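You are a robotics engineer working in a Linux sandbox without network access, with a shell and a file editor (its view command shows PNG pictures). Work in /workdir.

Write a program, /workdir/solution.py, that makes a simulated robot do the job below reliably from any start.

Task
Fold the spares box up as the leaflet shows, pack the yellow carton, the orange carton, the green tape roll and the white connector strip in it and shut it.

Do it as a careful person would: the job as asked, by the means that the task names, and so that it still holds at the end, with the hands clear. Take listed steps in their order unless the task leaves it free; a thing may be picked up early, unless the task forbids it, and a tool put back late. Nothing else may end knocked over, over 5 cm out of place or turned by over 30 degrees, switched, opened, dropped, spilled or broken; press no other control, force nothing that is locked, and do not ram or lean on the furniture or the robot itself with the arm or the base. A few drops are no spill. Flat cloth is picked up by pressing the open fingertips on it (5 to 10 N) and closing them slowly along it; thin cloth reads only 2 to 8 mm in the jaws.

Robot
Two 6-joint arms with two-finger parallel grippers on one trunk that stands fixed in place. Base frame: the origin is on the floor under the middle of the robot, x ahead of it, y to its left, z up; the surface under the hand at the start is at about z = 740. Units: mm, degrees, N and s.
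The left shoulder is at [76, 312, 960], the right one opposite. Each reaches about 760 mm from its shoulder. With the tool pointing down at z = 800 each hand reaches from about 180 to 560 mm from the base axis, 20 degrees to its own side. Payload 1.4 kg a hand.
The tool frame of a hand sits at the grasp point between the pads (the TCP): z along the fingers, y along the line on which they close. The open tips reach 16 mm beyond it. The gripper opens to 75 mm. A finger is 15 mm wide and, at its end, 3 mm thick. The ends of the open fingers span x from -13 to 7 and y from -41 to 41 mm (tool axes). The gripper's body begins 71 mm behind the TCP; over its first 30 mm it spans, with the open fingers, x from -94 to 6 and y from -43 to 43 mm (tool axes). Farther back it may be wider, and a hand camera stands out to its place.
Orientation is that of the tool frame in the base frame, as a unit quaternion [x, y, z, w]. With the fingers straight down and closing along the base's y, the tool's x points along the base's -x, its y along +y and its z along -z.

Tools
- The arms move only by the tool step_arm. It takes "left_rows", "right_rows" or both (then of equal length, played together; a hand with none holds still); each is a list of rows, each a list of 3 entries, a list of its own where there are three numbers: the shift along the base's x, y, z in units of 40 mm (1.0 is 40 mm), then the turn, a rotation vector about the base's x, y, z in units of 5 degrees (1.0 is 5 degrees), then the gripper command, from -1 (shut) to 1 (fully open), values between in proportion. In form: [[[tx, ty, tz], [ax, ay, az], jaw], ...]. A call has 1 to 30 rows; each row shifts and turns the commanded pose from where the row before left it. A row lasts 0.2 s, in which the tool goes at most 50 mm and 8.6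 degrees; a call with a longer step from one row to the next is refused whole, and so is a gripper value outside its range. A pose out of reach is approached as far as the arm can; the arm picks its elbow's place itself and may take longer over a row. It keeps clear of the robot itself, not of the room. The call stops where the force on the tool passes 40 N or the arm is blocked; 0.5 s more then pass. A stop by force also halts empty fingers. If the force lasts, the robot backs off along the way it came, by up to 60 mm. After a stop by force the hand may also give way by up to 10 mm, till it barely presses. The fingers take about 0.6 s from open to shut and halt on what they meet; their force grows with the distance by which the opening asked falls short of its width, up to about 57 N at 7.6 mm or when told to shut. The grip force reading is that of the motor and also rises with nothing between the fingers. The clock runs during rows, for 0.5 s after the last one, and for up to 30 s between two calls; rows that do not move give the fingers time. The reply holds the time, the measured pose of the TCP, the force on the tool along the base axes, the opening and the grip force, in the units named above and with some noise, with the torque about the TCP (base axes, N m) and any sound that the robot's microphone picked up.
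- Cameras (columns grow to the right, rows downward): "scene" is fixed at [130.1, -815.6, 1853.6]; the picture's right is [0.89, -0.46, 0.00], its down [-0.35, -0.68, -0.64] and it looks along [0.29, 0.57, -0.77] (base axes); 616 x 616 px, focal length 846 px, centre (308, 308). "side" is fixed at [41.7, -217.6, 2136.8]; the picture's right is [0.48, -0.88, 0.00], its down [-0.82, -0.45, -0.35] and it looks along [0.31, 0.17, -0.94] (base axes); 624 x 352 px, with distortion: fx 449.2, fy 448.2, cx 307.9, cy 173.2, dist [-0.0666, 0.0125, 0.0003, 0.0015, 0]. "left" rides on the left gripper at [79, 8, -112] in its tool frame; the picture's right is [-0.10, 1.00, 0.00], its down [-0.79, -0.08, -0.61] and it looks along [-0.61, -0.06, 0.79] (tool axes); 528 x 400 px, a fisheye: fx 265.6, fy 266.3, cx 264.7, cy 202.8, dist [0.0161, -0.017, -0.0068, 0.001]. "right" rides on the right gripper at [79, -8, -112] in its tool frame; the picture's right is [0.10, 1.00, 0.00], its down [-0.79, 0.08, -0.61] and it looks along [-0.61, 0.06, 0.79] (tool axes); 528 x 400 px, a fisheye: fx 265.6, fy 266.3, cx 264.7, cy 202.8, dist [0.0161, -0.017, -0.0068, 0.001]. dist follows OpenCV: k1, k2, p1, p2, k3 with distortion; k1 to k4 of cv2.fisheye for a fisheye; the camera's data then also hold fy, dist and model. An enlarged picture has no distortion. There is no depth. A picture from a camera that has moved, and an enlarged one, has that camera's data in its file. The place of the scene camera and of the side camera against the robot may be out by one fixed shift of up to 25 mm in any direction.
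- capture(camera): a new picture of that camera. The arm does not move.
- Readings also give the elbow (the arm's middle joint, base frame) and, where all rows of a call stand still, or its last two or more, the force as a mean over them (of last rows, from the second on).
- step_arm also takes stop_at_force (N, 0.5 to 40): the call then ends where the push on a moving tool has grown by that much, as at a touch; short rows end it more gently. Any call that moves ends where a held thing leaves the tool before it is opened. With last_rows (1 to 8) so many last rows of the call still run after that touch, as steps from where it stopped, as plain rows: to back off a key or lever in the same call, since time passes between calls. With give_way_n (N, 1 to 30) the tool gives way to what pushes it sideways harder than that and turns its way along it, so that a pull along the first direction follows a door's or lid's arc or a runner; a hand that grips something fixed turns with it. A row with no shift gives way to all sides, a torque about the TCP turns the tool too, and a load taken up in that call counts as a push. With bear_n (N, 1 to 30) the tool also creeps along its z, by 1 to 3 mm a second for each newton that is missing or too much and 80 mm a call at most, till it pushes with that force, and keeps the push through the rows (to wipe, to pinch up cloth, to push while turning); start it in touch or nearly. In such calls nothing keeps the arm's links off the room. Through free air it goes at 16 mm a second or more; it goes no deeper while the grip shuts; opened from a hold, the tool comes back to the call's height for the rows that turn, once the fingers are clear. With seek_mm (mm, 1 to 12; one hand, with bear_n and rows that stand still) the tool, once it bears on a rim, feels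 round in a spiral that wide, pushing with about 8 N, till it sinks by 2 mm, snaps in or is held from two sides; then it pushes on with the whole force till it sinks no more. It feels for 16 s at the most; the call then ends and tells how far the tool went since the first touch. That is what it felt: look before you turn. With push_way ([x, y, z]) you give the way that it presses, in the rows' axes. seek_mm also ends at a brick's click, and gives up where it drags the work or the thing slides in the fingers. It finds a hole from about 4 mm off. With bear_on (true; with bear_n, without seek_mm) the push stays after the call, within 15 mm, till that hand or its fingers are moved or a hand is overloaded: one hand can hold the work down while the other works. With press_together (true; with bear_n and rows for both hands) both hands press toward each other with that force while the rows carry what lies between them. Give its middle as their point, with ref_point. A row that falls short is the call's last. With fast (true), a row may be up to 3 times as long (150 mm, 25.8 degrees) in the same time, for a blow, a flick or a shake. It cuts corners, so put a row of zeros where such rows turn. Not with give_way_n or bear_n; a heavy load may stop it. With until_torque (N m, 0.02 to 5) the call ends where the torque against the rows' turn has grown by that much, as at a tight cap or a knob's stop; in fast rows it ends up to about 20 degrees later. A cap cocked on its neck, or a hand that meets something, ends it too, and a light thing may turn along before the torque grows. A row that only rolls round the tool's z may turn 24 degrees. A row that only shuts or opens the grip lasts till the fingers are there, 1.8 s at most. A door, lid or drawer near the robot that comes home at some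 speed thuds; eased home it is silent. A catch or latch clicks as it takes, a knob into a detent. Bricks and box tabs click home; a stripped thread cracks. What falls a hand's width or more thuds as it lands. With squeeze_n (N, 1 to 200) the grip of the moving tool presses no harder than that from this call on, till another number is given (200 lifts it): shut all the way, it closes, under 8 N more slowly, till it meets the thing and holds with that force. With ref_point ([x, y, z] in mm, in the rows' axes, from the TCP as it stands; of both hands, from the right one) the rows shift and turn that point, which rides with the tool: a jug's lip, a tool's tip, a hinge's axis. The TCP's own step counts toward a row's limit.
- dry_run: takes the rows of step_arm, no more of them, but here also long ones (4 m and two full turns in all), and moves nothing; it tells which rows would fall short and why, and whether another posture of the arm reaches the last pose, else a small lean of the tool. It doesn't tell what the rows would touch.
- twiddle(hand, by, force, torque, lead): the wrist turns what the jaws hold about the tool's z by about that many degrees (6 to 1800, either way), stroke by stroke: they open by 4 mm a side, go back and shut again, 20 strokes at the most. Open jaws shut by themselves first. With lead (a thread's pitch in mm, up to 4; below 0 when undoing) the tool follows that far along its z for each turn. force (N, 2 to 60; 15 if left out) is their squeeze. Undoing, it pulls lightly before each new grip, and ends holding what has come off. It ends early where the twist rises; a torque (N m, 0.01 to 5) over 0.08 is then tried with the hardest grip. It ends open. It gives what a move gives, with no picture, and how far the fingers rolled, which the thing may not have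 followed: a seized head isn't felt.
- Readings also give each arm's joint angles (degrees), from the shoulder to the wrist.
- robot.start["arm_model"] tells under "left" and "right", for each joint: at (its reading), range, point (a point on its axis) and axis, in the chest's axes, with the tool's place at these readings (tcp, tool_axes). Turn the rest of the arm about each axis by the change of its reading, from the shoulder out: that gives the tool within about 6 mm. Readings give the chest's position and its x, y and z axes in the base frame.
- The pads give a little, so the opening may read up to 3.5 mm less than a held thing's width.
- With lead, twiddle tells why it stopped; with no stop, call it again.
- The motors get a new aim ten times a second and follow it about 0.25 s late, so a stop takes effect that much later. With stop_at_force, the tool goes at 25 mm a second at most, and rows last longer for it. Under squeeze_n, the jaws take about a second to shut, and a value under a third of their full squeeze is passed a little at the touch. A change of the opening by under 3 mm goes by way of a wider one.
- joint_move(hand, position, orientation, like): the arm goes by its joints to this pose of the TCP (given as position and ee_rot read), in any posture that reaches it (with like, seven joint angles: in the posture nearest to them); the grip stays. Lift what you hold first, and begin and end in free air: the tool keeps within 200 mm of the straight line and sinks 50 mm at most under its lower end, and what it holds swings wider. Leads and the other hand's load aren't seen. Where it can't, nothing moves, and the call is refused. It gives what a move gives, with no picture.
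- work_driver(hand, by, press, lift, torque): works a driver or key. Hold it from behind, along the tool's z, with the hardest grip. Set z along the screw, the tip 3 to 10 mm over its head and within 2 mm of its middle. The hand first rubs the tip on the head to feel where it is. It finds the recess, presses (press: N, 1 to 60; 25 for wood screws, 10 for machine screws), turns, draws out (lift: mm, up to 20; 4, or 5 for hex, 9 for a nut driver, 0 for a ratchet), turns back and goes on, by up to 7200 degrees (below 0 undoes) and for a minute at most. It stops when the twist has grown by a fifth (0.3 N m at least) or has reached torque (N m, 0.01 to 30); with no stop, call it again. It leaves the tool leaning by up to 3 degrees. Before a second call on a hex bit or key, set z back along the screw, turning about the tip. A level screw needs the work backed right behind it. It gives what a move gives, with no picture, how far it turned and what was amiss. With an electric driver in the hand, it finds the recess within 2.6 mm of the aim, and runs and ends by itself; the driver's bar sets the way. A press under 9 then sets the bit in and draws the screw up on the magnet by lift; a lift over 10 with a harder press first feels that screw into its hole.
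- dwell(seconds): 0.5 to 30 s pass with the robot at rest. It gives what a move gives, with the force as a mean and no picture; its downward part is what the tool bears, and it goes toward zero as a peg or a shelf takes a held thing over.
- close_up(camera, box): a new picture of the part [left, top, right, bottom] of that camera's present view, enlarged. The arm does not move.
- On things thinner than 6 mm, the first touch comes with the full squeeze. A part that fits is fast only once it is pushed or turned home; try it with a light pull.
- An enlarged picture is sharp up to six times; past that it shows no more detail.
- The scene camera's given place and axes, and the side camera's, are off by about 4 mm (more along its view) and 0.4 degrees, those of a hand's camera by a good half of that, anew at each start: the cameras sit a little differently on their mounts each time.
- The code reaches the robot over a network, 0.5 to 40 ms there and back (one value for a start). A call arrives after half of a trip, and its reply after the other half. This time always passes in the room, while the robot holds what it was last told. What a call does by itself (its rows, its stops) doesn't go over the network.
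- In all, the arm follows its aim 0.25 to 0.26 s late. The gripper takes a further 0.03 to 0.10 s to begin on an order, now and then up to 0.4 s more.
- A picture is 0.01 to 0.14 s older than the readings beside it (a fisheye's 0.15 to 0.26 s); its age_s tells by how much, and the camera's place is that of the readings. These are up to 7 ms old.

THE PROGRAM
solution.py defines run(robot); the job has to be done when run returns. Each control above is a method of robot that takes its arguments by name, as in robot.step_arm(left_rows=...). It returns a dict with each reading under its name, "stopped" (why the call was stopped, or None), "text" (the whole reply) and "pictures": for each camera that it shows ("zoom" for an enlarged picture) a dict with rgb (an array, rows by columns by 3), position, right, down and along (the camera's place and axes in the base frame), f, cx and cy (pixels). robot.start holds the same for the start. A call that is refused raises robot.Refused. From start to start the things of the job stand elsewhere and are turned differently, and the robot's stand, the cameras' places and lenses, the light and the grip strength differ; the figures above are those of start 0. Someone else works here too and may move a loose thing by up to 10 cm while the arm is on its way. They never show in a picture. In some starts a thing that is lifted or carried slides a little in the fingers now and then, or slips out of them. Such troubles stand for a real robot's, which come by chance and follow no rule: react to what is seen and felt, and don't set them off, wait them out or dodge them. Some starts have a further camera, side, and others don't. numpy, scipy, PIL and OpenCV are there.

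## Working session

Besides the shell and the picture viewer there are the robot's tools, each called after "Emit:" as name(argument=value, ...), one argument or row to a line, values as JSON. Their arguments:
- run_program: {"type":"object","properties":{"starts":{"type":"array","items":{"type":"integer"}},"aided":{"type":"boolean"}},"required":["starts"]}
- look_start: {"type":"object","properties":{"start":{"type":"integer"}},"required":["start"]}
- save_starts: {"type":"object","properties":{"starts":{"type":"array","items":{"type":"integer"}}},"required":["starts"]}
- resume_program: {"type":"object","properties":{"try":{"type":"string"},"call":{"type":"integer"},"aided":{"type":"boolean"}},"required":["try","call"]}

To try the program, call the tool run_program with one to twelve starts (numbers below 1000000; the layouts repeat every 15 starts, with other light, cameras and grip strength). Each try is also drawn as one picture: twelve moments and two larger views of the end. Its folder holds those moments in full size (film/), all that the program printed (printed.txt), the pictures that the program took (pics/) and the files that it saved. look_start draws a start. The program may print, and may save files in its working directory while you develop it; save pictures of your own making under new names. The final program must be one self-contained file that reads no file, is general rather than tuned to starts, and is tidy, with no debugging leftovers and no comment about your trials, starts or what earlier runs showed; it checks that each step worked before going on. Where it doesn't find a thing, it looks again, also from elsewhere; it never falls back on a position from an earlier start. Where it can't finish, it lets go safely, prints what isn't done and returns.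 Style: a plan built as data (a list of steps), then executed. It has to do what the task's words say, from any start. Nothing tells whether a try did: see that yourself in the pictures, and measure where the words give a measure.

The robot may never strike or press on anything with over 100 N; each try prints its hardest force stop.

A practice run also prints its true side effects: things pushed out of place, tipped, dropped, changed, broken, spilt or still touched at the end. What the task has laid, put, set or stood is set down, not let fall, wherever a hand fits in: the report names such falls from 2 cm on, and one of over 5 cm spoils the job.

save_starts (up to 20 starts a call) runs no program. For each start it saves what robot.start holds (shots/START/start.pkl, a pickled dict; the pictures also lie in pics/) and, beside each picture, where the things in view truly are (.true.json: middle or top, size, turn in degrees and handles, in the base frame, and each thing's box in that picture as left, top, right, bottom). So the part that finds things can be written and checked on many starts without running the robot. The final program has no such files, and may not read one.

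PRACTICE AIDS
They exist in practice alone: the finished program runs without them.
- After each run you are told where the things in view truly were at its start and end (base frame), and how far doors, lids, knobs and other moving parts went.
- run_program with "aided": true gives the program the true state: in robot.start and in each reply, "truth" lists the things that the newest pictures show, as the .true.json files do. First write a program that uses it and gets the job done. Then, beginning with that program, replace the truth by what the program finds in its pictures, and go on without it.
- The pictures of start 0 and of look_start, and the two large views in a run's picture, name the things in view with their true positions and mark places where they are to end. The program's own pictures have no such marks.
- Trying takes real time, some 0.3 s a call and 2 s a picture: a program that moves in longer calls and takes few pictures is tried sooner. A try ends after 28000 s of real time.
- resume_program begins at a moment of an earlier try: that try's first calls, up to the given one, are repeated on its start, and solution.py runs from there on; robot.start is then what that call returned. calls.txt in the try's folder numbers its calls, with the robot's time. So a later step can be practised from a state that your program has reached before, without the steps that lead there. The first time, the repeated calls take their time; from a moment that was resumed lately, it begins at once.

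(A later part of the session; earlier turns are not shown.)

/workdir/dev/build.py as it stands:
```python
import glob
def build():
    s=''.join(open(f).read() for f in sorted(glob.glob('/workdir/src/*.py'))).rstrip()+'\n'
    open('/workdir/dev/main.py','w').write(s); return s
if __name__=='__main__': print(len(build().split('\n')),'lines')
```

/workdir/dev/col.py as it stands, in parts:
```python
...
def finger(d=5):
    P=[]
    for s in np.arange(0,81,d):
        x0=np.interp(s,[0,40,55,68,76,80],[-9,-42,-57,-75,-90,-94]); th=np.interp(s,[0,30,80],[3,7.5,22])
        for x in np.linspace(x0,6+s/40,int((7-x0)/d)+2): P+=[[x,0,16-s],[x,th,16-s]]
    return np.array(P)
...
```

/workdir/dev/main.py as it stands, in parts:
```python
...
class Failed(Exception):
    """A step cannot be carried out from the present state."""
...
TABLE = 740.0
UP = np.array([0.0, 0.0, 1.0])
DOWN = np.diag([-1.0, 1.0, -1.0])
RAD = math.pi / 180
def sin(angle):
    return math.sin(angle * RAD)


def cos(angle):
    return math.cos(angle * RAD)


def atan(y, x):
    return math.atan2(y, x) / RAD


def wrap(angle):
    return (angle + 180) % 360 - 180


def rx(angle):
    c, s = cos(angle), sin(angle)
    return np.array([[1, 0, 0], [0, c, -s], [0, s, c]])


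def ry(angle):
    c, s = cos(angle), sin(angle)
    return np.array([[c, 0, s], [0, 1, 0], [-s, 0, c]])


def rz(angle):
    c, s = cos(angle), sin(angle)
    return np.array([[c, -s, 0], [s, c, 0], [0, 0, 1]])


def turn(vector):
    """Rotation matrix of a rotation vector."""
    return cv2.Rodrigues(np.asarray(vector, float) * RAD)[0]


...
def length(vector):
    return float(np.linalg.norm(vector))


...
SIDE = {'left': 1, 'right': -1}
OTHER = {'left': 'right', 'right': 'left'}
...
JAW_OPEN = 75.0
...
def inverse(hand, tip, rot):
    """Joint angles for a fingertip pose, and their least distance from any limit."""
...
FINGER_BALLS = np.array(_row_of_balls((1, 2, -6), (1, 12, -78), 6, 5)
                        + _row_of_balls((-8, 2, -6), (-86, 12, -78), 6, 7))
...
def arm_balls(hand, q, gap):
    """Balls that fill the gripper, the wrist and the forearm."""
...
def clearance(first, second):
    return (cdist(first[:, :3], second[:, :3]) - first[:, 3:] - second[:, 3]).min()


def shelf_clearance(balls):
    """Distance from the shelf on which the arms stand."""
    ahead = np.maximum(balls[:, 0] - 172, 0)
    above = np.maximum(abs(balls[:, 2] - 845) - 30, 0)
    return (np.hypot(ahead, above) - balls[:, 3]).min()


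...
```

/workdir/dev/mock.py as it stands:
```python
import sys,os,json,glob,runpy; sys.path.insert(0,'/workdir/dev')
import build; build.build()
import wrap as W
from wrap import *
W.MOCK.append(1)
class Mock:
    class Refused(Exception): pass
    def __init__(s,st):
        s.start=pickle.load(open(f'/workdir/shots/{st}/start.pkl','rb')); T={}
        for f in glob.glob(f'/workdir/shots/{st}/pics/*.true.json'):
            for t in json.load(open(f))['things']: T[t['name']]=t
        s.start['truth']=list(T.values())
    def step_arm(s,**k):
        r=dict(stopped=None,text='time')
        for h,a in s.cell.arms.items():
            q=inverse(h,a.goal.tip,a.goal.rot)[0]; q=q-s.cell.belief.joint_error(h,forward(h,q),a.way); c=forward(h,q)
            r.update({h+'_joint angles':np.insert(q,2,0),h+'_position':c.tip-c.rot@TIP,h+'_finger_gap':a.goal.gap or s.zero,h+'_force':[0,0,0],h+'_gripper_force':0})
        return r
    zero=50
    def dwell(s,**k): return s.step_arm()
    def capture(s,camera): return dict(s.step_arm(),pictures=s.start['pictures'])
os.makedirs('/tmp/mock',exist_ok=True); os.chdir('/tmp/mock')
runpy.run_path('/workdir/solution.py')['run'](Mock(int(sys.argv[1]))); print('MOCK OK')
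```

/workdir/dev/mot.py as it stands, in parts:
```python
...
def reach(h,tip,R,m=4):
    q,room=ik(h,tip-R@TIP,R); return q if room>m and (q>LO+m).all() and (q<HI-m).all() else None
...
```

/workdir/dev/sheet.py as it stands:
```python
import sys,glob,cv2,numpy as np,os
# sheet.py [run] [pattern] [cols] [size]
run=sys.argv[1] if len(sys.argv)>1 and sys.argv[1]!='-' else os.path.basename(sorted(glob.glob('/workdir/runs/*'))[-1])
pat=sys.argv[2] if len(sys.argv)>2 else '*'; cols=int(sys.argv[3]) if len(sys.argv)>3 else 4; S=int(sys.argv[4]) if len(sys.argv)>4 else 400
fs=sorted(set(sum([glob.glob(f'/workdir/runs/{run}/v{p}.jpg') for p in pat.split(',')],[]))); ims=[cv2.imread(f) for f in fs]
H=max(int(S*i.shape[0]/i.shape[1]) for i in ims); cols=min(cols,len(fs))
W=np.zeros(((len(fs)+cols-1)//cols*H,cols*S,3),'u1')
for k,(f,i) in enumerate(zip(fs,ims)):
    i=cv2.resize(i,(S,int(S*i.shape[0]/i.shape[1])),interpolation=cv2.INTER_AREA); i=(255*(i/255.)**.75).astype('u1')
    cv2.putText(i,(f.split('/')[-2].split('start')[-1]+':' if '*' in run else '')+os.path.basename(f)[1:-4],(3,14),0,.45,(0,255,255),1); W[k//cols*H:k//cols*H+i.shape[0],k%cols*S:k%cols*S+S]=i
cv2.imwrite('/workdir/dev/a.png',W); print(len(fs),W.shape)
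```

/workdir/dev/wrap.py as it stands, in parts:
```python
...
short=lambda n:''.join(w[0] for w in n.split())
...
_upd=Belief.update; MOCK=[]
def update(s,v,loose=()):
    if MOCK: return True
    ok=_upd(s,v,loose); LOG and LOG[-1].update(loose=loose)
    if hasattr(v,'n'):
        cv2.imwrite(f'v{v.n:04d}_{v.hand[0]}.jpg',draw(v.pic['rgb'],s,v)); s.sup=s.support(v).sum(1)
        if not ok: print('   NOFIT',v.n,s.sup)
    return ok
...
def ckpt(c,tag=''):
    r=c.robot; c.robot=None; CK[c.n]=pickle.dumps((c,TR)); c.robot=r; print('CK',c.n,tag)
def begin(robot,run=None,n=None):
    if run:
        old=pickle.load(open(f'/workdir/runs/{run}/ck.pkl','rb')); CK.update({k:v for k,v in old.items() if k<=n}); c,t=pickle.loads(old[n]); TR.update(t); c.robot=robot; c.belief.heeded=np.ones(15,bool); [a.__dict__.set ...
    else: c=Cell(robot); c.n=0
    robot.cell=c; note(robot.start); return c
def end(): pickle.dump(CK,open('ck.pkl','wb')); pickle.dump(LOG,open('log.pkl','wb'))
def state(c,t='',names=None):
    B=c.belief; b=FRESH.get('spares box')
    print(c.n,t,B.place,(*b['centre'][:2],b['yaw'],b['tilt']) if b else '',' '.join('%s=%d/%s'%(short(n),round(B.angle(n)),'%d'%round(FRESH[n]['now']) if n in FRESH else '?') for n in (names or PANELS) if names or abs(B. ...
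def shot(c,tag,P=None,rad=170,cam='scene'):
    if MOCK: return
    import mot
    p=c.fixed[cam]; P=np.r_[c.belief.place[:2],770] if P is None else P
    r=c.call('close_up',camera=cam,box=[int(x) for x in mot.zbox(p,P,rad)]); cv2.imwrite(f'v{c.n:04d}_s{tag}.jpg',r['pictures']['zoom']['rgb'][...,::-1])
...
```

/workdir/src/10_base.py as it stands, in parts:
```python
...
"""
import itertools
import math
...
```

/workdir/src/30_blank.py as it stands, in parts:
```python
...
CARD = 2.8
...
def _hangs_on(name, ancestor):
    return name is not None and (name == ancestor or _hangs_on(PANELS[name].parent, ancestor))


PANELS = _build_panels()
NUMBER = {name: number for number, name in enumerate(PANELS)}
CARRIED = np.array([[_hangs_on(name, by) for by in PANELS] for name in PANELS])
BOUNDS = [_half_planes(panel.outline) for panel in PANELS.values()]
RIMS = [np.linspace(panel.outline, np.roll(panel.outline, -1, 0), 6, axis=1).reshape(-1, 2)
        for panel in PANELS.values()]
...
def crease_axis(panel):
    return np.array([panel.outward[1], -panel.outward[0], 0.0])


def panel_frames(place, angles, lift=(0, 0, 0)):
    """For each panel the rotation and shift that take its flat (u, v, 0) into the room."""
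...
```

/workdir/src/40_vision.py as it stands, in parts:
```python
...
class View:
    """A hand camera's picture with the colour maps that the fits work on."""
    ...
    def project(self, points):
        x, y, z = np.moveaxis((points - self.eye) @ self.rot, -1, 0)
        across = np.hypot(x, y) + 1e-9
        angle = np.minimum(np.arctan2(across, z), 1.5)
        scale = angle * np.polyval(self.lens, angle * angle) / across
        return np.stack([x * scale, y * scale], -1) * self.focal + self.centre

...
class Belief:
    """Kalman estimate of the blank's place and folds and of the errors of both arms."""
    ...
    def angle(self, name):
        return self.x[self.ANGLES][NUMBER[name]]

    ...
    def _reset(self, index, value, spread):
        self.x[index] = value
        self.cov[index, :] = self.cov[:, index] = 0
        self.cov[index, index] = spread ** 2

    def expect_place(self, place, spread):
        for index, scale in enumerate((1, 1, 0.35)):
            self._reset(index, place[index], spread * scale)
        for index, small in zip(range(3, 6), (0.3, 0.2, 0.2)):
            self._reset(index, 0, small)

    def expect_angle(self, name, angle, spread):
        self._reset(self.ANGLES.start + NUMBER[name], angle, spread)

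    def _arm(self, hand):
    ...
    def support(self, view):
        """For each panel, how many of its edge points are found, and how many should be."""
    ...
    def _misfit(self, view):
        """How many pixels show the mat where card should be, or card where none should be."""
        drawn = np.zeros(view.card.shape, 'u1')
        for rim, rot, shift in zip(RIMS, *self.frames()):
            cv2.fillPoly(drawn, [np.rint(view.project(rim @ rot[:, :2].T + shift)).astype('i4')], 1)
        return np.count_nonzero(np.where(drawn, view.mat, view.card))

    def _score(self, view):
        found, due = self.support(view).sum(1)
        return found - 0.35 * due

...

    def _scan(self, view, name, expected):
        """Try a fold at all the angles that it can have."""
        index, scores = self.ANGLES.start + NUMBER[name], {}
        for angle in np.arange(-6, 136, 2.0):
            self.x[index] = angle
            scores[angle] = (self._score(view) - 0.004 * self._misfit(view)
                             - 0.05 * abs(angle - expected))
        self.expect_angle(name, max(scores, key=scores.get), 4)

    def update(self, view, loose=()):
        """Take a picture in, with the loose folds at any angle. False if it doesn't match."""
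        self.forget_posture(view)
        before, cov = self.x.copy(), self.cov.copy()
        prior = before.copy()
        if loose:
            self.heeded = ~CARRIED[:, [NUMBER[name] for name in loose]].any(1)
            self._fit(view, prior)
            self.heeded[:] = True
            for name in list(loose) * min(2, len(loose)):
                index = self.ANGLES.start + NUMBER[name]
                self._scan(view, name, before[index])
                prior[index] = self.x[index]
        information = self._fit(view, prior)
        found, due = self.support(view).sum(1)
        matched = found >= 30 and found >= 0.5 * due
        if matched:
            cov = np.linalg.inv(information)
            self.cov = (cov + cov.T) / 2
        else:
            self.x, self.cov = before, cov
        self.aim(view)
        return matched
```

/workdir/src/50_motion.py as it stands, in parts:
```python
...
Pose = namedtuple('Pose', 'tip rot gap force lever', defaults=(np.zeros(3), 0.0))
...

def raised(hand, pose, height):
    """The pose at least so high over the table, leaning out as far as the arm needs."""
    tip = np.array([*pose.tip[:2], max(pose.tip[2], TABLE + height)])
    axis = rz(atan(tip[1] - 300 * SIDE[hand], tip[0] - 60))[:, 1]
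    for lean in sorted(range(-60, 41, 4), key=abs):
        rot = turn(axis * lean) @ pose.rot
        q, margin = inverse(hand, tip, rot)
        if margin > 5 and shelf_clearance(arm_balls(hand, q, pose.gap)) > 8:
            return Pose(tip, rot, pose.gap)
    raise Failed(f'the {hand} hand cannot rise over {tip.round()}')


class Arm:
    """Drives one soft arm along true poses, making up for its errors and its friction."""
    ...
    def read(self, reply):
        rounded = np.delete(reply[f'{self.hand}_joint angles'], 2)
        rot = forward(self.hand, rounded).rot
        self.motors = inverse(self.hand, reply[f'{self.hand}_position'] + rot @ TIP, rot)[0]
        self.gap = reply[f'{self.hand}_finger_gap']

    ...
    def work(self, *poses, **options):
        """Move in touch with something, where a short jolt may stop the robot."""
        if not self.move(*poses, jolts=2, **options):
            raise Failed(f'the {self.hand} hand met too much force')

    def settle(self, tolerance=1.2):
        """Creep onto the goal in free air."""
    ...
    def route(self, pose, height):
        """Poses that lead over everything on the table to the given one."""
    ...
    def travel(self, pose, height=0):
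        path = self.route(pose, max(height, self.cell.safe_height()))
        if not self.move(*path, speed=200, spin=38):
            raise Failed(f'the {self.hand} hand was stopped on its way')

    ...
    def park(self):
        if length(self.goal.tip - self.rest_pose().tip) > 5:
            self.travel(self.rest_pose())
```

```bash
cd /workdir && cat >> src/30_blank.py <<'EOF'

def panel_clearance(frames, balls):
    """Least distance of the balls from each panel."""
    local = np.einsum('pbi,pij->pbj', balls[:, :3] - frames[1][:, None], frames[0])
    beside = np.array([(points[:, :2] @ bounds[:, :2].T + bounds[:, 2]).max(1)
                       for points, bounds in zip(local, BOUNDS)])
    return (np.hypot(np.maximum(beside, 0), local[:, :, 2]) - balls[:, 3]).min(1) - CARD / 2


def rim_points(frames):
    return [rim @ rot[:, :2].T + shift for rim, rot, shift in zip(RIMS, *frames)]

EOF
python3 - <<'EOF'
p='/workdir/src/40_vision.py'; s=open(p).read()
s=s.replace("""        for rim, rot, shift in zip(RIMS, *self.frames()):
            cv2.fillPoly(drawn, [np.rint(view.project(rim @ rot[:, :2].T + shift)).astype('i4')], 1)""","""        for rim in rim_points(self.frames()):
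            cv2.fillPoly(drawn, [np.rint(view.project(rim)).astype('i4')], 1)""")
i=s.index("    def _scan("); j=s.index("    def update(")
s=s[:i]+'''    def _scan(self, view, name, expected):
        """Try a fold at all the angles that it can have."""
        scores = {}
        for angle in np.arange(-6, 200 if name == 'inner wall' else 136, 2.0):
            self.expect_angle(name, angle, 4)
            scores[angle] = (self._score(view) - 0.004 * self._misfit(view)
                             - 0.05 * abs(angle - expected))
        self.expect_angle(name, max(scores, key=scores.get), 4)

'''+s[j:]
s=s.replace('''            self.heeded = ~CARRIED[:, [NUMBER[name] for name in loose]].any(1)
''','''            expected = {name: self.angle(name) for name in loose}
            self.heeded = ~CARRIED[:, [CREASES[name][0] for name in loose]].any(1)
''').replace('''                index = self.ANGLES.start + NUMBER[name]
                self._scan(view, name, before[index])
                prior[index] = self.x[index]
''','''                self._scan(view, name, expected[name])
                prior[self.ANGLES][CREASES[name]] = self.angles[CREASES[name]]
''').replace("return self.x[self.ANGLES][NUMBER[name]]","return self.x[self.ANGLES][CREASES[name]].sum()").replace('''        self._reset(self.ANGLES.start + NUMBER[name], angle, spread)
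''','''        for number in CREASES[name]:
            self._reset(self.ANGLES.start + number, angle / len(CREASES[name]), spread)
''')
open(p,'w').write(s)
p='/workdir/src/30_blank.py'; s=open(p).read()
s=s.replace("CARRIED = np","""# The inner wall's angle is that of the two creases of the narrow wall top together.
CREASES = {name: [number - 1, number] if name == 'inner wall' else [number]
           for name, number in NUMBER.items()}
CARRIED = np""")
open(p,'w').write(s)
p='/workdir/src/50_motion.py'; s=open(p).read()
s=s.replace('''def raised(hand''','''def placed(pose, place):
    """A pose of the box frame in the base frame."""
    rot = rz(place[2])
    return Pose(rot @ pose.tip + (place[0], place[1], TABLE), rot @ pose.rot, pose.gap,
                rot @ pose.force, pose.lever)


def bearing(hand, point):
    """Direction in which a point lies from the arm's first joint."""
    return atan(point[1] - 300 * SIDE[hand], point[0] - 60)


def raised(hand''').replace("axis = rz(atan(tip[1] - 300 * SIDE[hand], tip[0] - 60))[:, 1]","axis = rz(bearing(hand, tip))[:, 1]")
open(p,'w').write(s)
EOF
cat > src/60_cell.py <<'EOF'

# ---------------------------------------------------------------- the workplace

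# A leg is a run of poses in the box frame, the options to move with, and a pause after it.
# A way is one manner of doing something with one hand; its first pose lies in free air.
Leg = namedtuple('Leg', 'poses options pause', defaults=({}, 0))
Way = namedtuple('Way', 'merit legs touches')
Choice = namedtuple('Choice', 'hand way hold')
SETTLE = -1
HOLD_FORCE = 14


class Cell:
    """The robot with all that it knows of the table."""

    def __init__(self, robot):
        self.robot = robot
        self.belief = Belief()
        self.arms = {hand: Arm(self, hand, robot.start) for hand in SIDE}
        self.obstacles = np.array([[2000.0, 0, 0, 1]])
        self.holder = None
        self.clicks = 0

    def call(self, name, **arguments):
        reply = getattr(self.robot, name)(**arguments)
        self.clicks += 'click' in reply['text']
        if 'left_position' in reply:
            for arm in self.arms.values():
                arm.read(reply)
        return reply

    # ------------------------------------------------------------ looking

    def picture(self, hand):
        picture = self.call('capture', camera=hand)['pictures'][hand]
        return View(picture, hand, self.arms[hand].motors, self.arms[hand].way)

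    def look(self, hand, loose=()):
        """Whether the blank, and each loose panel, is found from where the hand is."""
        view = self.picture(hand)
        if not self.belief.update(view, loose):
            return False
        found, due = self.belief.support(view) @ CARRIED
        return all(found[NUMBER[name]] >= max(6, 0.5 * due[NUMBER[name]]) for name in loose)

    def viewpoints(self, hand, point):
        """Poses from which the hand's camera sees the point, the nearest first."""
        rot = self.arms[hand].goal.rot
        now = wrap(atan(-rot[1, 0], -rot[0, 0]) - bearing(hand, point))
        for roll in (np.clip(now, -100, 100), 0, 75, -75):
            pose = Pose(point, rz(bearing(hand, point) + roll) @ DOWN, JAW_OPEN)
            with contextlib.suppress(Failed):
                pose = raised(hand, pose, self.safe_height() + 10)
                self.arms[hand].route(pose, self.safe_height())
                yield pose

    def inspect(self, hand, *loose):
        """Find the box anew after it was handled, and the angles of the named panels."""
        rims = rim_points(self.belief.frames())
        point = rims[NUMBER[loose[0] if loose else 'base']].mean(0)
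        for pose in self.viewpoints(hand, point):
            self.arms[hand].travel(pose)
            self.belief.expect_place(self.belief.place, 8)
            if self.look(hand, loose):
                return
        raise Failed('the box is not to be seen')

    # ------------------------------------------------------------ room to move

    def safe_height(self):
        return max(np.vstack(rim_points(self.belief.frames()))[:, 2].max() - TABLE, 35) + 40

    def room_for(self, hand, pose):
        balls = arm_balls(hand, inverse(hand, pose.tip, pose.rot)[0], pose.gap)
        return shelf_clearance(balls) > 3 and clearance(balls, self.arms[OTHER[hand]].balls()) > 10

    def fits(self, place):
        return 370 < place[0] < 480 and -300 < place[1] < -250 and abs(place[2]) < 20

    def _sweep(self, hand, poses, frames, touches, need):
        """Least margin of the arm in the poses and the balls that it fills; None if too tight."""
        postures, least = [], 30
        for pose in poses:
            q, margin = inverse(hand, pose.tip, pose.rot)
            least = min(least, margin)
            if least < need:
                return None
            postures.append((q, pose.gap))
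        balls = np.vstack([arm_balls(hand, *posture) for posture in postures])
        body = balls[balls[:, 3] > FINGER_BALLS[0, 3]]
        raised_balls = balls[balls[:, 2] > TABLE + 18]
        others = [name not in touches for name in PANELS]
        least = min(least, shelf_clearance(balls), clearance(balls, self.obstacles),
                    (body[:, 2] - body[:, 3]).min() - TABLE,
                    panel_clearance(frames, body)[others].min() + 4,
                    panel_clearance(frames, raised_balls)[others].min() * 2 + need)
        return (least, balls) if least >= need else None

    def _holds(self, hand, place):
        """Poses in which shut fingers pin down a panel that lies flat."""
        rots, _ = self.belief.frames()
        spots = {'lid': (190, 245), 'base': (0,), 'front wall': (-110,), 'inner wall': (-160,)}
        for (lean, aside), name, roll in itertools.product(
                ((15, 0), (30, 0), (15, 25), (30, 25), (42, 0), (42, 20), (55, 0)), spots,
                (0, 85, -85)):
            for v in spots[name] if rots[NUMBER[name]][2, 2] > cos(5) else ():
                tip = np.array([*place[:2], TABLE + CARD + 2]) + rz(place[2])[:, 1] * v
                yield Pose(tip, rz(bearing(hand, tip)) @ ry(-lean) @ rx(-aside * SIDE[hand])
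                           @ rz(roll) @ DOWN, 0)

    def _best(self, ways, place, held, need):
        """The best choice of hand, way and hold with the box at that place, or None."""
        frames, found = panel_frames(place, self.belief.angles), []
        for hand, way in itertools.product(SIDE, ways):
            ends = (placed(leg.poses[-1], place) for leg in way.legs)
            sweep = self._sweep(hand, ends, frames, way.touches, need)
            if sweep:
                found.append((way.merit + sweep[0] - 20 * (hand == self.holder), hand, way, sweep[1]))
        for _, hand, way, balls in sorted(found, key=lambda entry: -entry[0])[:4]:
            if not held:
                return Choice(hand, way, None)
            other = self.arms[OTHER[hand]]
            if self.holder == other.hand and clearance(balls, other.balls()) > 25:
                return Choice(hand, way, other.goal)
            for hold in self._holds(other.hand, place):
                sweep = self._sweep(other.hand, [hold], frames, (), need + 4)
                if sweep and clearance(balls, sweep[1]) > 30 + need:
                    return Choice(hand, way, hold)
        return None

    # ------------------------------------------------------------ acting on the box

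    def hold(self, hand, pose):
        arm = self.arms[hand]
        arm.travel(pose._replace(tip=pose.tip + 12 * UP))
        arm.work(pose, pose._replace(force=-HOLD_FORCE * UP), speed=15)
        self.holder = hand

    def let_go(self):
        if self.holder:
            arm, self.holder = self.arms[self.holder], None
            light = arm.goal._replace(force=np.zeros(3))
            arm.work(light, light._replace(tip=light.tip + 25 * UP), speed=40)
            arm.park()

    def approach(self, choice):
        """Bring the hands into place. False if the box turns out to be elsewhere."""
        arm, other = self.arms[choice.hand], self.arms[OTHER[choice.hand]]
        place = self.belief.place
        if choice.hold is not other.goal:
            if self.holder or choice.hold:
                self.arms[OTHER[self.holder or other.hand]].park()
            self.let_go()
            if choice.hold:
                self.hold(other.hand, choice.hold)
            else:
                other.park()
        arm.travel(placed(choice.way.legs[0].poses[0], place))
        self.belief.expect_place(place, 5)
        if not self.look(arm.hand):
            self.inspect(arm.hand)
            return False
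        return length((self.belief.place - place) * (1, 1, 3)) < 20

    def follow(self, hand, legs, place):
        arm = self.arms[hand]
        for leg in legs:
            arm.work(*(placed(pose, place) for pose in leg.poses), **leg.options)
            if leg.pause == SETTLE:
                arm.settle()
            elif leg.pause:
                self.call('dwell', seconds=leg.pause)

    def perform(self, ways, held=False):
        """Do one of the ways, first moving the box if none is open. Gives the choice made."""
        for _ in range(6):
            choice = self._best(ways, self.belief.place, held, 5)
            if choice is None:
                self._make_room(ways, held)
            elif self.approach(choice):
                self.follow(choice.hand, choice.way.legs, self.belief.place)
                return choice
        raise Failed('the box does not come within reach')

    def _make_room(self, ways, held):
        """Slide the box to the nearest place at which one of the ways is open."""
        start = self.belief.place
        steps = np.array(list(itertools.product(range(-160, 101, 20), range(-150, 151, 25),
                                                range(-48, 49, 8))))
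        for step in sorted(steps, key=lambda step: length(step * (1, 1, 2.5))):
            goal = start + step
            if self.fits(goal) and self._best(ways, goal, held, 10):
                choice = self._best(slide_ways(self.belief, goal), start, False, 4)
                if choice:
                    if self.approach(choice):
                        self.follow(choice.hand, choice.way.legs, self.belief.place)
                        self.belief.expect_place(goal, 8)
                        self.inspect(choice.hand, *choice.way.touches[:1])
                    return
        raise Failed('there is no place for the box from which the step can be done')

EOF
cat > src/70_folds.py <<'EOF'

# ---------------------------------------------------------------- ways to fold

SIZE = {'side': 48.0, 'wing': 40.5, 'flap': 39.0, 'wall': 45.3}
PRESS = 19
CREEP = 12  # seconds for which a fold is held so that it sets
FULL = {'squeeze_n': 200}
TOP = 135


def springs_back_to(angle):
    return 0.62 * angle - 4


class Site:
    """Frame on the table under a crease: x outward across it, y along it, z up."""

    def __init__(self, name, facing, along=0):
        panel = PANELS[name]
        self.axes = rz(atan(*panel.outward[::-1]))
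        self.origin = np.array([*panel.crease, 0]) + self.axes[:, 1] * along
        self.facing = facing

    def pose(self, out, up, tilt, gap, shift=0, press=0, at=0):
        """The hand with its jaws across the crease and its top leaning outward by tilt.

        The point (out, up) lies on the line of the fingertips, shift outward of their middle;
        the hand presses down on the point of that line that lies at outward of their middle.
        """
        rot = self.axes @ ry(tilt) @ rz(-90 * self.facing) @ DOWN
        tip = self.origin + self.axes @ [out, 0, up] - rot[:, 1] * self.facing * shift
        return Pose(tip, rot, gap, -press * UP, at * self.facing)

    def pinning(self, pin, roll, gap, press=PRESS, up=2):
        """The inner fingertip stands so far inside the crease and the hand rolls inward on it."""
        return self.pose(-pin, up, -roll, gap, -gap / 2, press, -gap / 2)


def lift_edge(site, size, roll):
    """Pinch a flat panel between its edge and its crease and roll it up."""
    gaps = np.arange(size - 4, JAW_OPEN - 2.5, 3.2)[::-1]
    gap, half = gaps[-1], JAW_OPEN / 2

    def beyond(up, tilt, press=0):
        return site.pose(size + 5, up, tilt, JAW_OPEN, half, press)

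    pinch = [site.pose(size + 1, 0, tilt, width, width / 2, PRESS)
             for width, tilt in zip(gaps, np.linspace(4.2, -1.5, len(gaps)))]
    rolls = [site.pinning(0, angle, gap) for angle in (3, 6, 9, *range(12, roll, 5), roll)]
    opening = [site.pinning(0, roll, gap + more, 6) for more in range(0, 17, 4)]
    return [Leg([beyond(16, 6), beyond(4, 6)], {}, SETTLE),
            Leg([beyond(-1, 5.5), beyond(-1, 4.5, PRESS)], {'speed': 12}),
            Leg(pinch + rolls, FULL, CREEP / 2),
            Leg(opening + [site.pinning(0, roll * 0.8, gap + 16, 0, 45)])]


def pull_over(site, size, roll, angle):
    """Pin the card inside the crease and draw a raised panel on with the other finger.

    A low panel is only rolled higher, with its edge caught on the finger; a steep one slides
    up the finger and is bent past upright. Gives the legs and the angle that they reach.
    """
    pin = min(size + 8, JAW_OPEN - 6 - size * cos(angle))
    depth = size * sin(angle)
    rolls = np.linspace(0, roll, 8)
    slopes = [math.asin(min(1, (depth + pin * sin(r)) / size)) / RAD for r in rolls]
    draw = [site.pinning(pin, r, pin * cos(r) + size * cos(slope) - 2)
            for r, slope in zip(rolls, slopes)]
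    draw = [pose._replace(gap=pose.gap - 8 * (angle < 40)) for pose in draw]
    legs = [Leg([site.pinning(pin, 3, JAW_OPEN, 0, up) for up in (depth + 14, 8)], {}, SETTLE),
            Leg([site.pinning(pin, 0, JAW_OPEN, press) for press in (0, PRESS)], {'speed': 15}),
            Leg(draw[:1] * 4 + draw, {'squeeze_n': 20}, CREEP / 2)]
    reached = roll + slopes[-1]
    if slopes[-1] > 42:
        bend = [site.pinning(pin, roll, pin * cos(roll) + size * cos(slope))
                for slope in np.linspace(min(90, slopes[-1] + 15), 90, 5)]
        for reached in np.linspace(90 + roll, TOP, 8)[1:]:
            out, _, up = ry(-reached) @ [pin * sin(roll), 0, -CARD / 2] + (pin, 0, -CARD / 2)
            bend.append(site.pinning(pin, atan(up, out), math.hypot(out, up)))
        legs[2:] = [legs[2]._replace(pause=0), Leg(bend, FULL, CREEP)]
    gaps = np.linspace(legs[-1].poses[-1].gap, JAW_OPEN, 8)
    opening = [site.pinning(pin, r, gap, 7) for r, gap in zip(np.linspace(roll, 18, 8), gaps)]
    return legs + [Leg(opening + [site.pinning(pin, 15, JAW_OPEN, 0, size + 5)])], reached


def raise_ways(name, angle):
    """Ways to bring a side, wing, flap or the inner wall further up."""
    size, ways = SIZE[name.split()[-1]], []
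    spread = 18 if 'wing' in name or 'wall' in name else 45
    carried = [other for other in PANELS if _hangs_on(other, name)]
    for facing, along, roll in itertools.product((1, -1), (0, spread, -spread), (26, 32, 40)):
        site = Site(name, facing, along)
        legs = lift_edge(site, size, roll) if angle < 8 else pull_over(site, size, roll, angle)[0]
        ways.append(Way(-2 * abs(roll - (40 if angle < 25 else 32)) - abs(along) / 10, legs, carried))
    return ways


def ear_ways(belief, name):
    """Ways to take an ear between the pads and turn it about its crease."""
    panel, ways = PANELS[name], []
    side, angle = panel.parent, belief.angle(name)
    upward = np.array([np.sign(panel.crease[0]), 0, 0])
    outward = np.array([*panel.outward, 0.0])

    def at(fold, lean, gap, height=24, skew=0):
        angles = belief.angles
        angles[[NUMBER[side], NUMBER[name]]] = lean, fold
        rots, shifts = panel_frames((0, 0, 0), angles)
        rot, shift = rots[NUMBER[name]], shifts[NUMBER[name]] - TABLE * UP
        point = (np.array([PANELS[side].crease[0], panel.crease[1], 0]) + upward * height
                 + outward * (32 + 8 * facing))
        axes = np.array([outward * facing, np.cross(outward * facing, upward), -upward]).T
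        return Pose(rot @ point + shift, rot @ turn(crease_axis(panel) * skew) @ axes, gap)

    lean, rest = belief.angle(side), springs_back_to(TOP)
    for facing, skew in itertools.product((1, -1), (0, 25)):
        first = angle + skew
        shut = [at(angle + skew * part, lean, 40 * (1 - part), 24, skew * (1 - part))
                for part in (0.25, 0.5, 0.75, 1, 1, 1)]
        ways.append(Way(-skew / 5, [
            Leg([at(angle, lean, 40, height, skew) for height in (62, 24)], {'speed': 60}),
            Leg(shut + [at(fold, 86, 0) for fold in np.linspace(first, (first + TOP) / 2, 6)], FULL),
            Leg([at(fold, 86, 0) for fold in np.linspace((first + TOP) / 2, TOP + 4, 6)], {}, CREEP),
            Leg([at(fold, 86, 0) for fold in np.linspace(TOP, rest + 12, 5)]
                + [at(rest + 5, lean, gap) for gap in (8, 16, 30, 40)] + [at(rest + 5, lean, 40, 66)])],
            [name, side]))
    return ways


def slide_ways(belief, goal):
    """Ways to slide the box to a place: by a standing side, or under a fingertip."""
    start, ways = belief.place, []
    step = np.r_[(rz(-start[2]) @ (goal - start))[:2], goal[2] - start[2]]

    def along_the_way(pose, part=1.0):
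        pose = placed(pose, step * part)
        return pose._replace(tip=pose.tip - TABLE * UP)

    for name, facing, along in itertools.product(('left side', 'right side'), (1, -1), (0, 35, -35)):
        angle, site = belief.angle(name), Site(name, facing, along)
        for lean in (max(angle, 75), 90) if angle > 55 else ():
            def at(radius, gap):
                return site.pose(radius * cos(lean), radius * sin(lean) + 1.4, 90 - lean, gap)
            ways.append(Way(20 - abs(along) / 10 - abs(lean - angle) / 3, [
                Leg([at(64, 44), at(24, 44)], {'speed': 60}),
                Leg([at(24, gap) for gap in (30, 20, 10, 0, 0, 0)]
                    + [along_the_way(at(25, 0), part) for part in np.linspace(0, 1, 8)],
                    {'speed': 70, 'spin': 20, **FULL}),
                Leg([along_the_way(at(*values)) for values in ((25, 10), (25, 44), (64, 44))])],
                [name]))
    return ways

EOF
cat > src/80_steps.py <<'EOF'

# ---------------------------------------------------------------- the steps

def raise_panel(cell, name, least):
    """Fold a panel up until it stays at that angle or more."""
    for _ in range(10):
        angle = cell.belief.angle(name)
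        if angle >= least:
            return
        hand = cell.perform(raise_ways(name, angle)).hand
        cell.belief.expect_angle(name, min(2.5 * angle + 12, 80), 10)
        cell.inspect(hand, name)
    raise Failed(f'the {name} does not stay up')


def fold_ear(cell, name, least):
    """Turn an ear in, while the other hand holds the blank, until it stays there."""
    for _ in range(4):
        if cell.belief.angle(name) >= least:
            return
        hand = cell.perform(ear_ways(cell.belief, name), held=True).hand
        side = PANELS[name].parent
        cell.belief.expect_angle(side, cell.belief.angle(side), 4)
        cell.belief.expect_angle(name, 80, 10)
        cell.inspect(hand, name)
    raise Failed(f'the {name} does not stay in')
EOF
cat >> dev/wrap.py <<'EOF'
VERB=[0]
_follow=Cell.follow
def follow(s,h,legs,place):
    out=[]
    for leg in legs:
        _follow(s,h,[leg],place); a=s.arms[h]; d=(a.pose().tip-a.goal.tip)@rz(place[2])
        if leg.pause!=SETTLE: out.append('g%.0f%s'%(a.gap,'(%d,%d,%d)'%tuple(d.round()) if VERB[0] else '')+''.join(' %s%.0f'%(short(n),FRESH[n]['now']) for n in getattr(s,'watch',[]) if n in FRESH))
        if VERB[0]>1: shot(s,'leg',a.goal.tip,VERB[0])
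    print(s.n,' ',h[0],' | '.join(out))
Cell.follow=follow
_appr=Cell.approach
def approach(s,ch):
    s.watch=[n for n in ch.way.touches if n==ch.way.touches[0] or 'ear' not in n or VERB[0]]; r=_appr(s,ch); return r
Cell.approach=approach
_insp=Cell.inspect
def inspect(s,h,*loose): _insp(s,h,*loose); state(s,'seen',list(loose) or ['lid'])
Cell.inspect=inspect
_look=Cell.look
Cell.look=lambda s,h,loose=():(_look(s,h,loose) or bool(MOCK))
def init(c):
    b=TR['spares box']; c.belief.expect_place([*b['centre'][:2],b['yaw']],8); c.fixed={k:c.robot.start['pictures'][k] for k in ('scene','side')}
    for h in ('right','left'):
        a=c.arms[h]; p=c.belief.place
        for y,r in ((-40,50),(120,-50)) if h=='right' else ((260,-60),(230,10)):
            a.travel(raised(h,Pose(np.array([p[0]-40,p[1]+y,850]),rz(r)@DOWN,75),0)); c.look(h)
        a.park()
    state(c,'init')
EOF
sed -i "s/print(c.n,t,B.place,(\*b\['centre'\]\[:2\],b\['yaw'\],b\['tilt'\]) if b else ''/print(c.n,t,'%d,%d,%d'%tuple(B.place.round()),'\/%d,%d,%d t%d'%(*b['centre'][:2],b['yaw'],b['tilt']) if b else ''/" dev/wrap.py
cat > solution.py <<'EOF'
import sys
sys.path.insert(0,'/workdir/dev')
from wrap import *
def run(robot):
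  c=begin(robot); B=c.belief
  try:
    init(c); ckpt(c); main.TOP=155
    raise_panel(c,'left side',74); ckpt(c); main.TOP=138
    raise_panel(c,'right side',74); ckpt(c)
    for n in ('left front','right front','left back','right back'): fold_ear(c,n+' ear',70)
    state(c); ckpt(c)
  finally: end()
EOF
time python3 dev/mock.py 14 | cut -c1-150
```

```text
10 init 443,-263,-14 /443,-263,-14 t0  
CK 10 
17   r g75 ls0 | g44 ls0 | g60 ls0Traceback (most recent call last):
  File "/workdir/dev/mock.py", line 23, in <module>
    runpy.run_path('/workdir/solution.py')['run'](Mock(int(sys.argv[1]))); print('MOCK OK')
    ~~~~~~~~~~~~~~~~~~~~~~~~~~~~~~~~~~~~~~~~~~~~~^^^^^^^^^^^^^^^^^^^^^^^^
  File "/workdir/solution.py", line 8, in run
    raise_panel(c,'left side',74); ckpt(c); main.TOP=138
    ~~~~~~~~~~~^^^^^^^^^^^^^^^^^^
  File "/workdir/dev/main.py", line 1128, in raise_panel
    cell.inspect(hand, name)
    ~~~~~~~~~~~~^^^^^^^^^^^^
  File "/workdir/dev/wrap.py", line 76, in inspect
    def inspect(s,h,*loose): _insp(s,h,*loose); state(s,'seen',list(loose) or ['lid'])
                             ~~~~~^^^^^^^^^^^^
  File "/workdir/dev/main.py", line 824, in inspect
    for pose in self.viewpoints(hand, point):
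                ~~~~~~~~~~~~~~~^^^^^^^^^^^^^
  File "/workdir/dev/main.py", line 815, in viewpoints
    with contextlib.suppress(Failed):
         ^^^^^^^^^^
NameError: name 'contextlib' is not defined. Did you forget to import 'contextlib'?

real	0m0.972s
user	0m0.746s
sys	0m0.189s
```

```bash
cd /workdir && sed -i "s/^import itertools/import contextlib\nimport itertools/" src/10_base.py && time python3 dev/mock.py 14 2>&1| cut -c1-150 | tail -30
```

```text
CK 10 
17   r g75 ls0 | g44 ls0 | g60 ls0
19 seen 443,-263,-14 /443,-263,-14 t0 ls=12/0 
26   r g75 ls0 | g48 ls0 | g75 ls0
28 seen 443,-263,-14 /443,-263,-14 t0 ls=42/0 
36   r g75 ls0 | g26 ls0 | g19 ls0 | g75 ls0
38 seen 443,-263,-14 /443,-263,-14 t0 ls=80/0 
CK 38 
45   r g75 | g44 | g60
47 seen 443,-263,-14 /443,-263,-14 t0 rs=12/? 
55   r g75 | g48 | g75
57 seen 443,-263,-14 /443,-263,-14 t0 rs=42/? 
65   r g75 | g26 | g24 | g75
67 seen 443,-263,-14 /443,-263,-14 t0 rs=80/? 
CK 67 
77   r g40 lfe-0 ls0 | g50 lfe-0 ls0 | g50 lfe-0 ls0 | g40 lfe-0 ls0
79 seen 443,-263,-14 /443,-263,-14 t0 lfe=80/0 
87   r g44 ls0 | g50 ls0 | g44 ls0
89 seen 423,-263,-14 /443,-263,-14 t0 ls=80/0 
99   r g40 | g50 | g50 | g40
101 seen 423,-263,-14 /443,-263,-14 t0 rfe=80/? 
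113   r g40 lbe0 ls0 | g50 lbe0 ls0 | g50 lbe0 ls0 | g40 lbe0 ls0
115 seen 423,-263,-14 /443,-263,-14 t0 lbe=80/0 
123   r g44 ls0 | g50 ls0 | g44 ls0
125 seen 383,-263,-14 /443,-263,-14 t0 ls=80/0 
135   r g40 | g50 | g50 | g40
137 seen 383,-263,-14 /443,-263,-14 t0 rbe=80/? 
137  383,-263,-14 /443,-263,-14 t0 rs=80/? rfe=80/? rbe=80/? ls=80/0 lfe=80/0 lbe=80/0 
CK 137 
MOCK OK
real	0m1.493s
user	0m1.570s
sys	0m0.110s
```

Emit:
run_program(
  starts=[14],
  aided=true,
)

```text
start 14: the program crashed; ended at 251 s after 112 calls; force stops 2, the hardest at 40 N; side effects: sb box is still touched; picture: runs/046_start14/film.png
truly, at the start (base frame, mm): spares box middle [443.0, -263.0, 741.0], turned -14.0 degrees; yellow carton middle [357.0, 113.0, 749.0], turned 131.0 degrees; spares box inside top [443.0, -261.0, 743.0], turned -14.0 degrees; orange carton middle [723.0, 91.0, 749.0], turned -16.0 degrees; green tape roll middle [465.0, 114.0, 749.0], turned 155.0 degrees; white connector strip middle [542.0, 188.0, 748.0], turned -163.0 degrees; brass thumb nut middle [355.0, 515.0, 747.0], turned -90.0 degrees; spares box left side middle [335.0, -236.0, 741.0], turned to 0.0 degrees (shut 90.0, open 0.0); rusty burr middle [355.0, 425.0, 755.0], turned -90.0 degrees; ring burr middle [355.0, 590.0, 752.0], turned -90.0 degrees; coffee grinder middle [495.0, 515.0, 808.0], turned -90.0 degrees; spares box left back ear middle [361.0, -134.0, 741.0], turned to 0.0 degrees (shut 90.0, open 0.0); spares box back wall middle [468.0, -160.0, 741.0], turned to -0.0 degrees (shut 90.0, open 0.0); spares box left front ear middle [309.0, -341.0, 741.0], turned to -0.0 degrees (shut 90.0, open 0.0); spares box front wall middle [417.0, -366.0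, 741.0], turned to -0.0 degrees (shut 90.0, open 0.0); new burr middle [400.0, 355.0, 755.0], turned -90.0 degrees
truly, at the end (base frame, mm): spares box middle [456.0, -261.0, 741.0], turned -12.0 degrees; yellow carton middle [357.0, 113.0, 749.0], turned 131.0 degrees; spares box inside top [456.0, -259.0, 743.0], turned -12.0 degrees; orange carton middle [723.0, 91.0, 749.0], turned -16.0 degrees; green tape roll middle [465.0, 114.0, 749.0], turned 155.0 degrees; white connector strip middle [542.0, 188.0, 748.0], turned -163.0 degrees; spares box right side middle [564.0, -284.0, 742.0], turned to 0.0 degrees (shut 90.0, open 0.0); spares box right front ear middle [542.0, -389.0, 742.0], turned to 1.2 degrees (shut 90.0, open 0.0); spares box front wall middle [434.0, -364.0, 742.0], turned to 0.3 degrees (shut 90.0, open 0.0); spares box wall top middle [428.0, -391.0, 742.0], turned to -0.1 degrees (shut 90.0, open 0.0); spares box inner wall middle [423.0, -417.0, 742.0], turned to -0.1 degrees (shut 90.0, open 0.0); spares box right back ear middle [586.0, -181.0, 742.0], turned to 0.5 degrees (shut 90.0, open 0.0); spares box back wall middle [478.0, -157.0, 742.0], turned to 0.0 degrees (shut 90.0, open 0.0); spares box left side middle [367.0, -242.0, 765.0], turned to 80.3 degrees (shut 90.0, open 0.0); spares box left front ear middle [345.0, -347.0, 765.0], turned to -0.8 degrees (shut 90.0, open 0.0); spares box left back ear middle [389.0, -139.0, 765.0], turned to -0.8 degrees (shut 90.0, open 0.0)
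truly, parts that move: spares box left side turns from 90 (shut) to 0 (open) degrees: 0 at the start, 0 to 136.6 on the way, 80.3 at the end; spares box left back ear turns from 90 (shut) to 0 (open) degrees: 0 at the start, -4.3 to 0.1 on the way, -0.8 at the end; spares box back wall turns from 90 (shut) to 0 (open) degrees: -0 at the start, -0.1 to 0.1 on the way, 0 at the end; spares box left front ear turns from 90 (shut) to 0 (open) degrees: -0 at the start, -4.4 to 0.1 on the way, -0.8 at the end; spares box front wall turns from 90 (shut) to 0 (open) degrees: -0 at the start, -0 to 0.9 on the way, 0.3 at the end; spares box wall top turns from 90 (shut) to 0 (open) degrees: -0 at the start, -0.1 to -0 on the way, -0.1 at the end; spares box inner wall turns from 90 (shut) to 0 (open) degrees: 0 at the start, -0.1 to 0 on the way, -0.1 at the end; spares box right side turns from 90 (shut) to 0 (open) degrees: 0 at the start, -0.2 to 2.5 on the way, 0 at the end
nded pose is now the me 
   !! 70 stopped in row 16 (right hand): the arm was blocked (hand on something outside); the commanded pose is now the measured one 
73   r g74 rs0 | g43 rs0 | g60 rs0
75 seen 448,-265,-14 /446,-265,-14 t0 rs=6/0 [160. 188.]
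   !! 83 stopped in row 9 (right hand): the force on the tool passed its limit at 40 N (the readings are from after the stop); the commanded pose is now the me 
   !! 84 stopped in row 13 (right hand): the arm was blocked (hand on something outside); the commanded pose is now the measured one 
87   r g75 rs-0 | g42 rs0 | g60 rs0
89 seen 444,-260,-16 /440,-262,-15 t0 rs=4/0 [156. 183.]
   !! 97 stopped in row 20 (right hand): the arm was blocked (hand on something outside); the commanded pose is now the measured one 
100   r g74 rs-0 | g43 rs0 | g60 rs0
102 seen 446,-261,-16 /443,-263,-15 t0 rs=2/0 [169. 202.]
   !! 110 stopped in row 20 (right hand): the arm was blocked (hand on something outside); the commanded pose is now the measured one 
   !! 111 stopped in row 5 (right hand): the arm was blocked (hand on something outside); the commanded pose is now the measured one 
   !! 112 stopped in row 5 (right hand): the arm was blocked (hand on something outside); the commanded pose is now the measured one 
Traceback (most recent call last):
  File "solution.py", line 9, in run
    raise_panel(c,'right side',74); ckpt(c)
    ~~~~~~~~~~~^^^^^^^^^^^^^^^^^^^
  File "/workdir/dev/main.py", line 1127, in raise_panel
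    hand = cell.perform(raise_ways(name, angle)).hand
           ~~~~~~~~~~~~^^^^^^^^^^^^^^^^^^^^^^^^^
  File "/workdir/dev/main.py", line 945, in perform
    self.follow(choice.hand, choice.way.legs, self.belief.place)
    ~~~~~~~~~~~^^^^^^^^^^^^^^^^^^^^^^^^^^^^^^^^^^^^^^^^^^^^^^^^^
  File "/workdir/dev/wrap.py", line 66, in follow
    _follow(s,h,[leg],place); a=s.arms[h]; d=(a.pose().tip-a.goal.tip)@rz(place[2])
    ~~~~~~~^^^^^^^^^^^^^^^^^
  File "/workdir/dev/main.py", line 932, in follow
    arm.work(*(placed(pose, place) for pose in leg.poses), **leg.options)
    ~~~~~~~~^^^^^^^^^^^^^^^^^^^^^^^^^^^^^^^^^^^^^^^^^^^^^^^^^^^^^^^^^^^^^
  File "/workdir/dev/main.py", line 721, in work
    raise Failed(f'the {self.hand} hand met too much force')
main.Failed: the right hand met too much force
```

```bash
cd /workdir && cut -c1-130 runs/046_start14/printed.txt | head -24 && python3 dev/sheet.py 046_start14 '00[4-9]*' 4 330
```

```text
10 init 444,-263,-15 /443,-263,-14 t0  [288. 301.]
CK 10 
   !! 18 stopped in row 20 (right hand): the held thing left the tool; the commanded pose is now the measured one 
21   r g74 ls0 | g43 ls11 | g60 ls11
23 seen 442,-264,-15 /442,-264,-14 t0 ls=12/11 [224. 227.]
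   !! 33 stopped in row 1 (right hand): the held thing left the tool; the commanded pose is now the measured one 
34   r g75 ls11 | g51 ls62 | g75 ls33
36 seen 451,-266,-14 /452,-267,-13 t0 ls=33/33 [202. 215.]
46   r g75 ls33 | g38 ls102 | g18 ls115 | g75 ls66
48 seen 451,-267,-14 /453,-267,-13 t0 ls=65/66 [185. 204.]
59   r g75 ls66 | g40 ls122 | g28 ls137 | g75 ls81
61 seen 450,-267,-14 /452,-267,-13 t0 ls=79/81 [162. 174.]
CK 61 
   !! 69 stopped in row 6 (right hand): the force on the tool passed its limit at 40 N (the readings are from after the stop); the
   !! 70 stopped in row 16 (right hand): the arm was blocked (hand on something outside); the commanded pose is now the measured o
73   r g74 rs0 | g43 rs0 | g60 rs0
75 seen 448,-265,-14 /446,-265,-14 t0 rs=6/0 [160. 188.]
   !! 83 stopped in row 9 (right hand): the force on the tool passed its limit at 40 N (the readings are from after the stop); the
   !! 84 stopped in row 13 (right hand): the arm was blocked (hand on something outside); the commanded pose is now the measured o
87   r g75 rs-0 | g42 rs0 | g60 rs0
89 seen 444,-260,-16 /440,-262,-15 t0 rs=4/0 [156. 183.]
   !! 97 stopped in row 20 (right hand): the arm was blocked (hand on something outside); the commanded pose is now the measured o
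100   r g74 rs-0 | g43 rs0 | g60 rs0
102 seen 446,-261,-16 /443,-263,-15 t0 rs=2/0 [169. 202.]
8 (500, 1320, 3)
```

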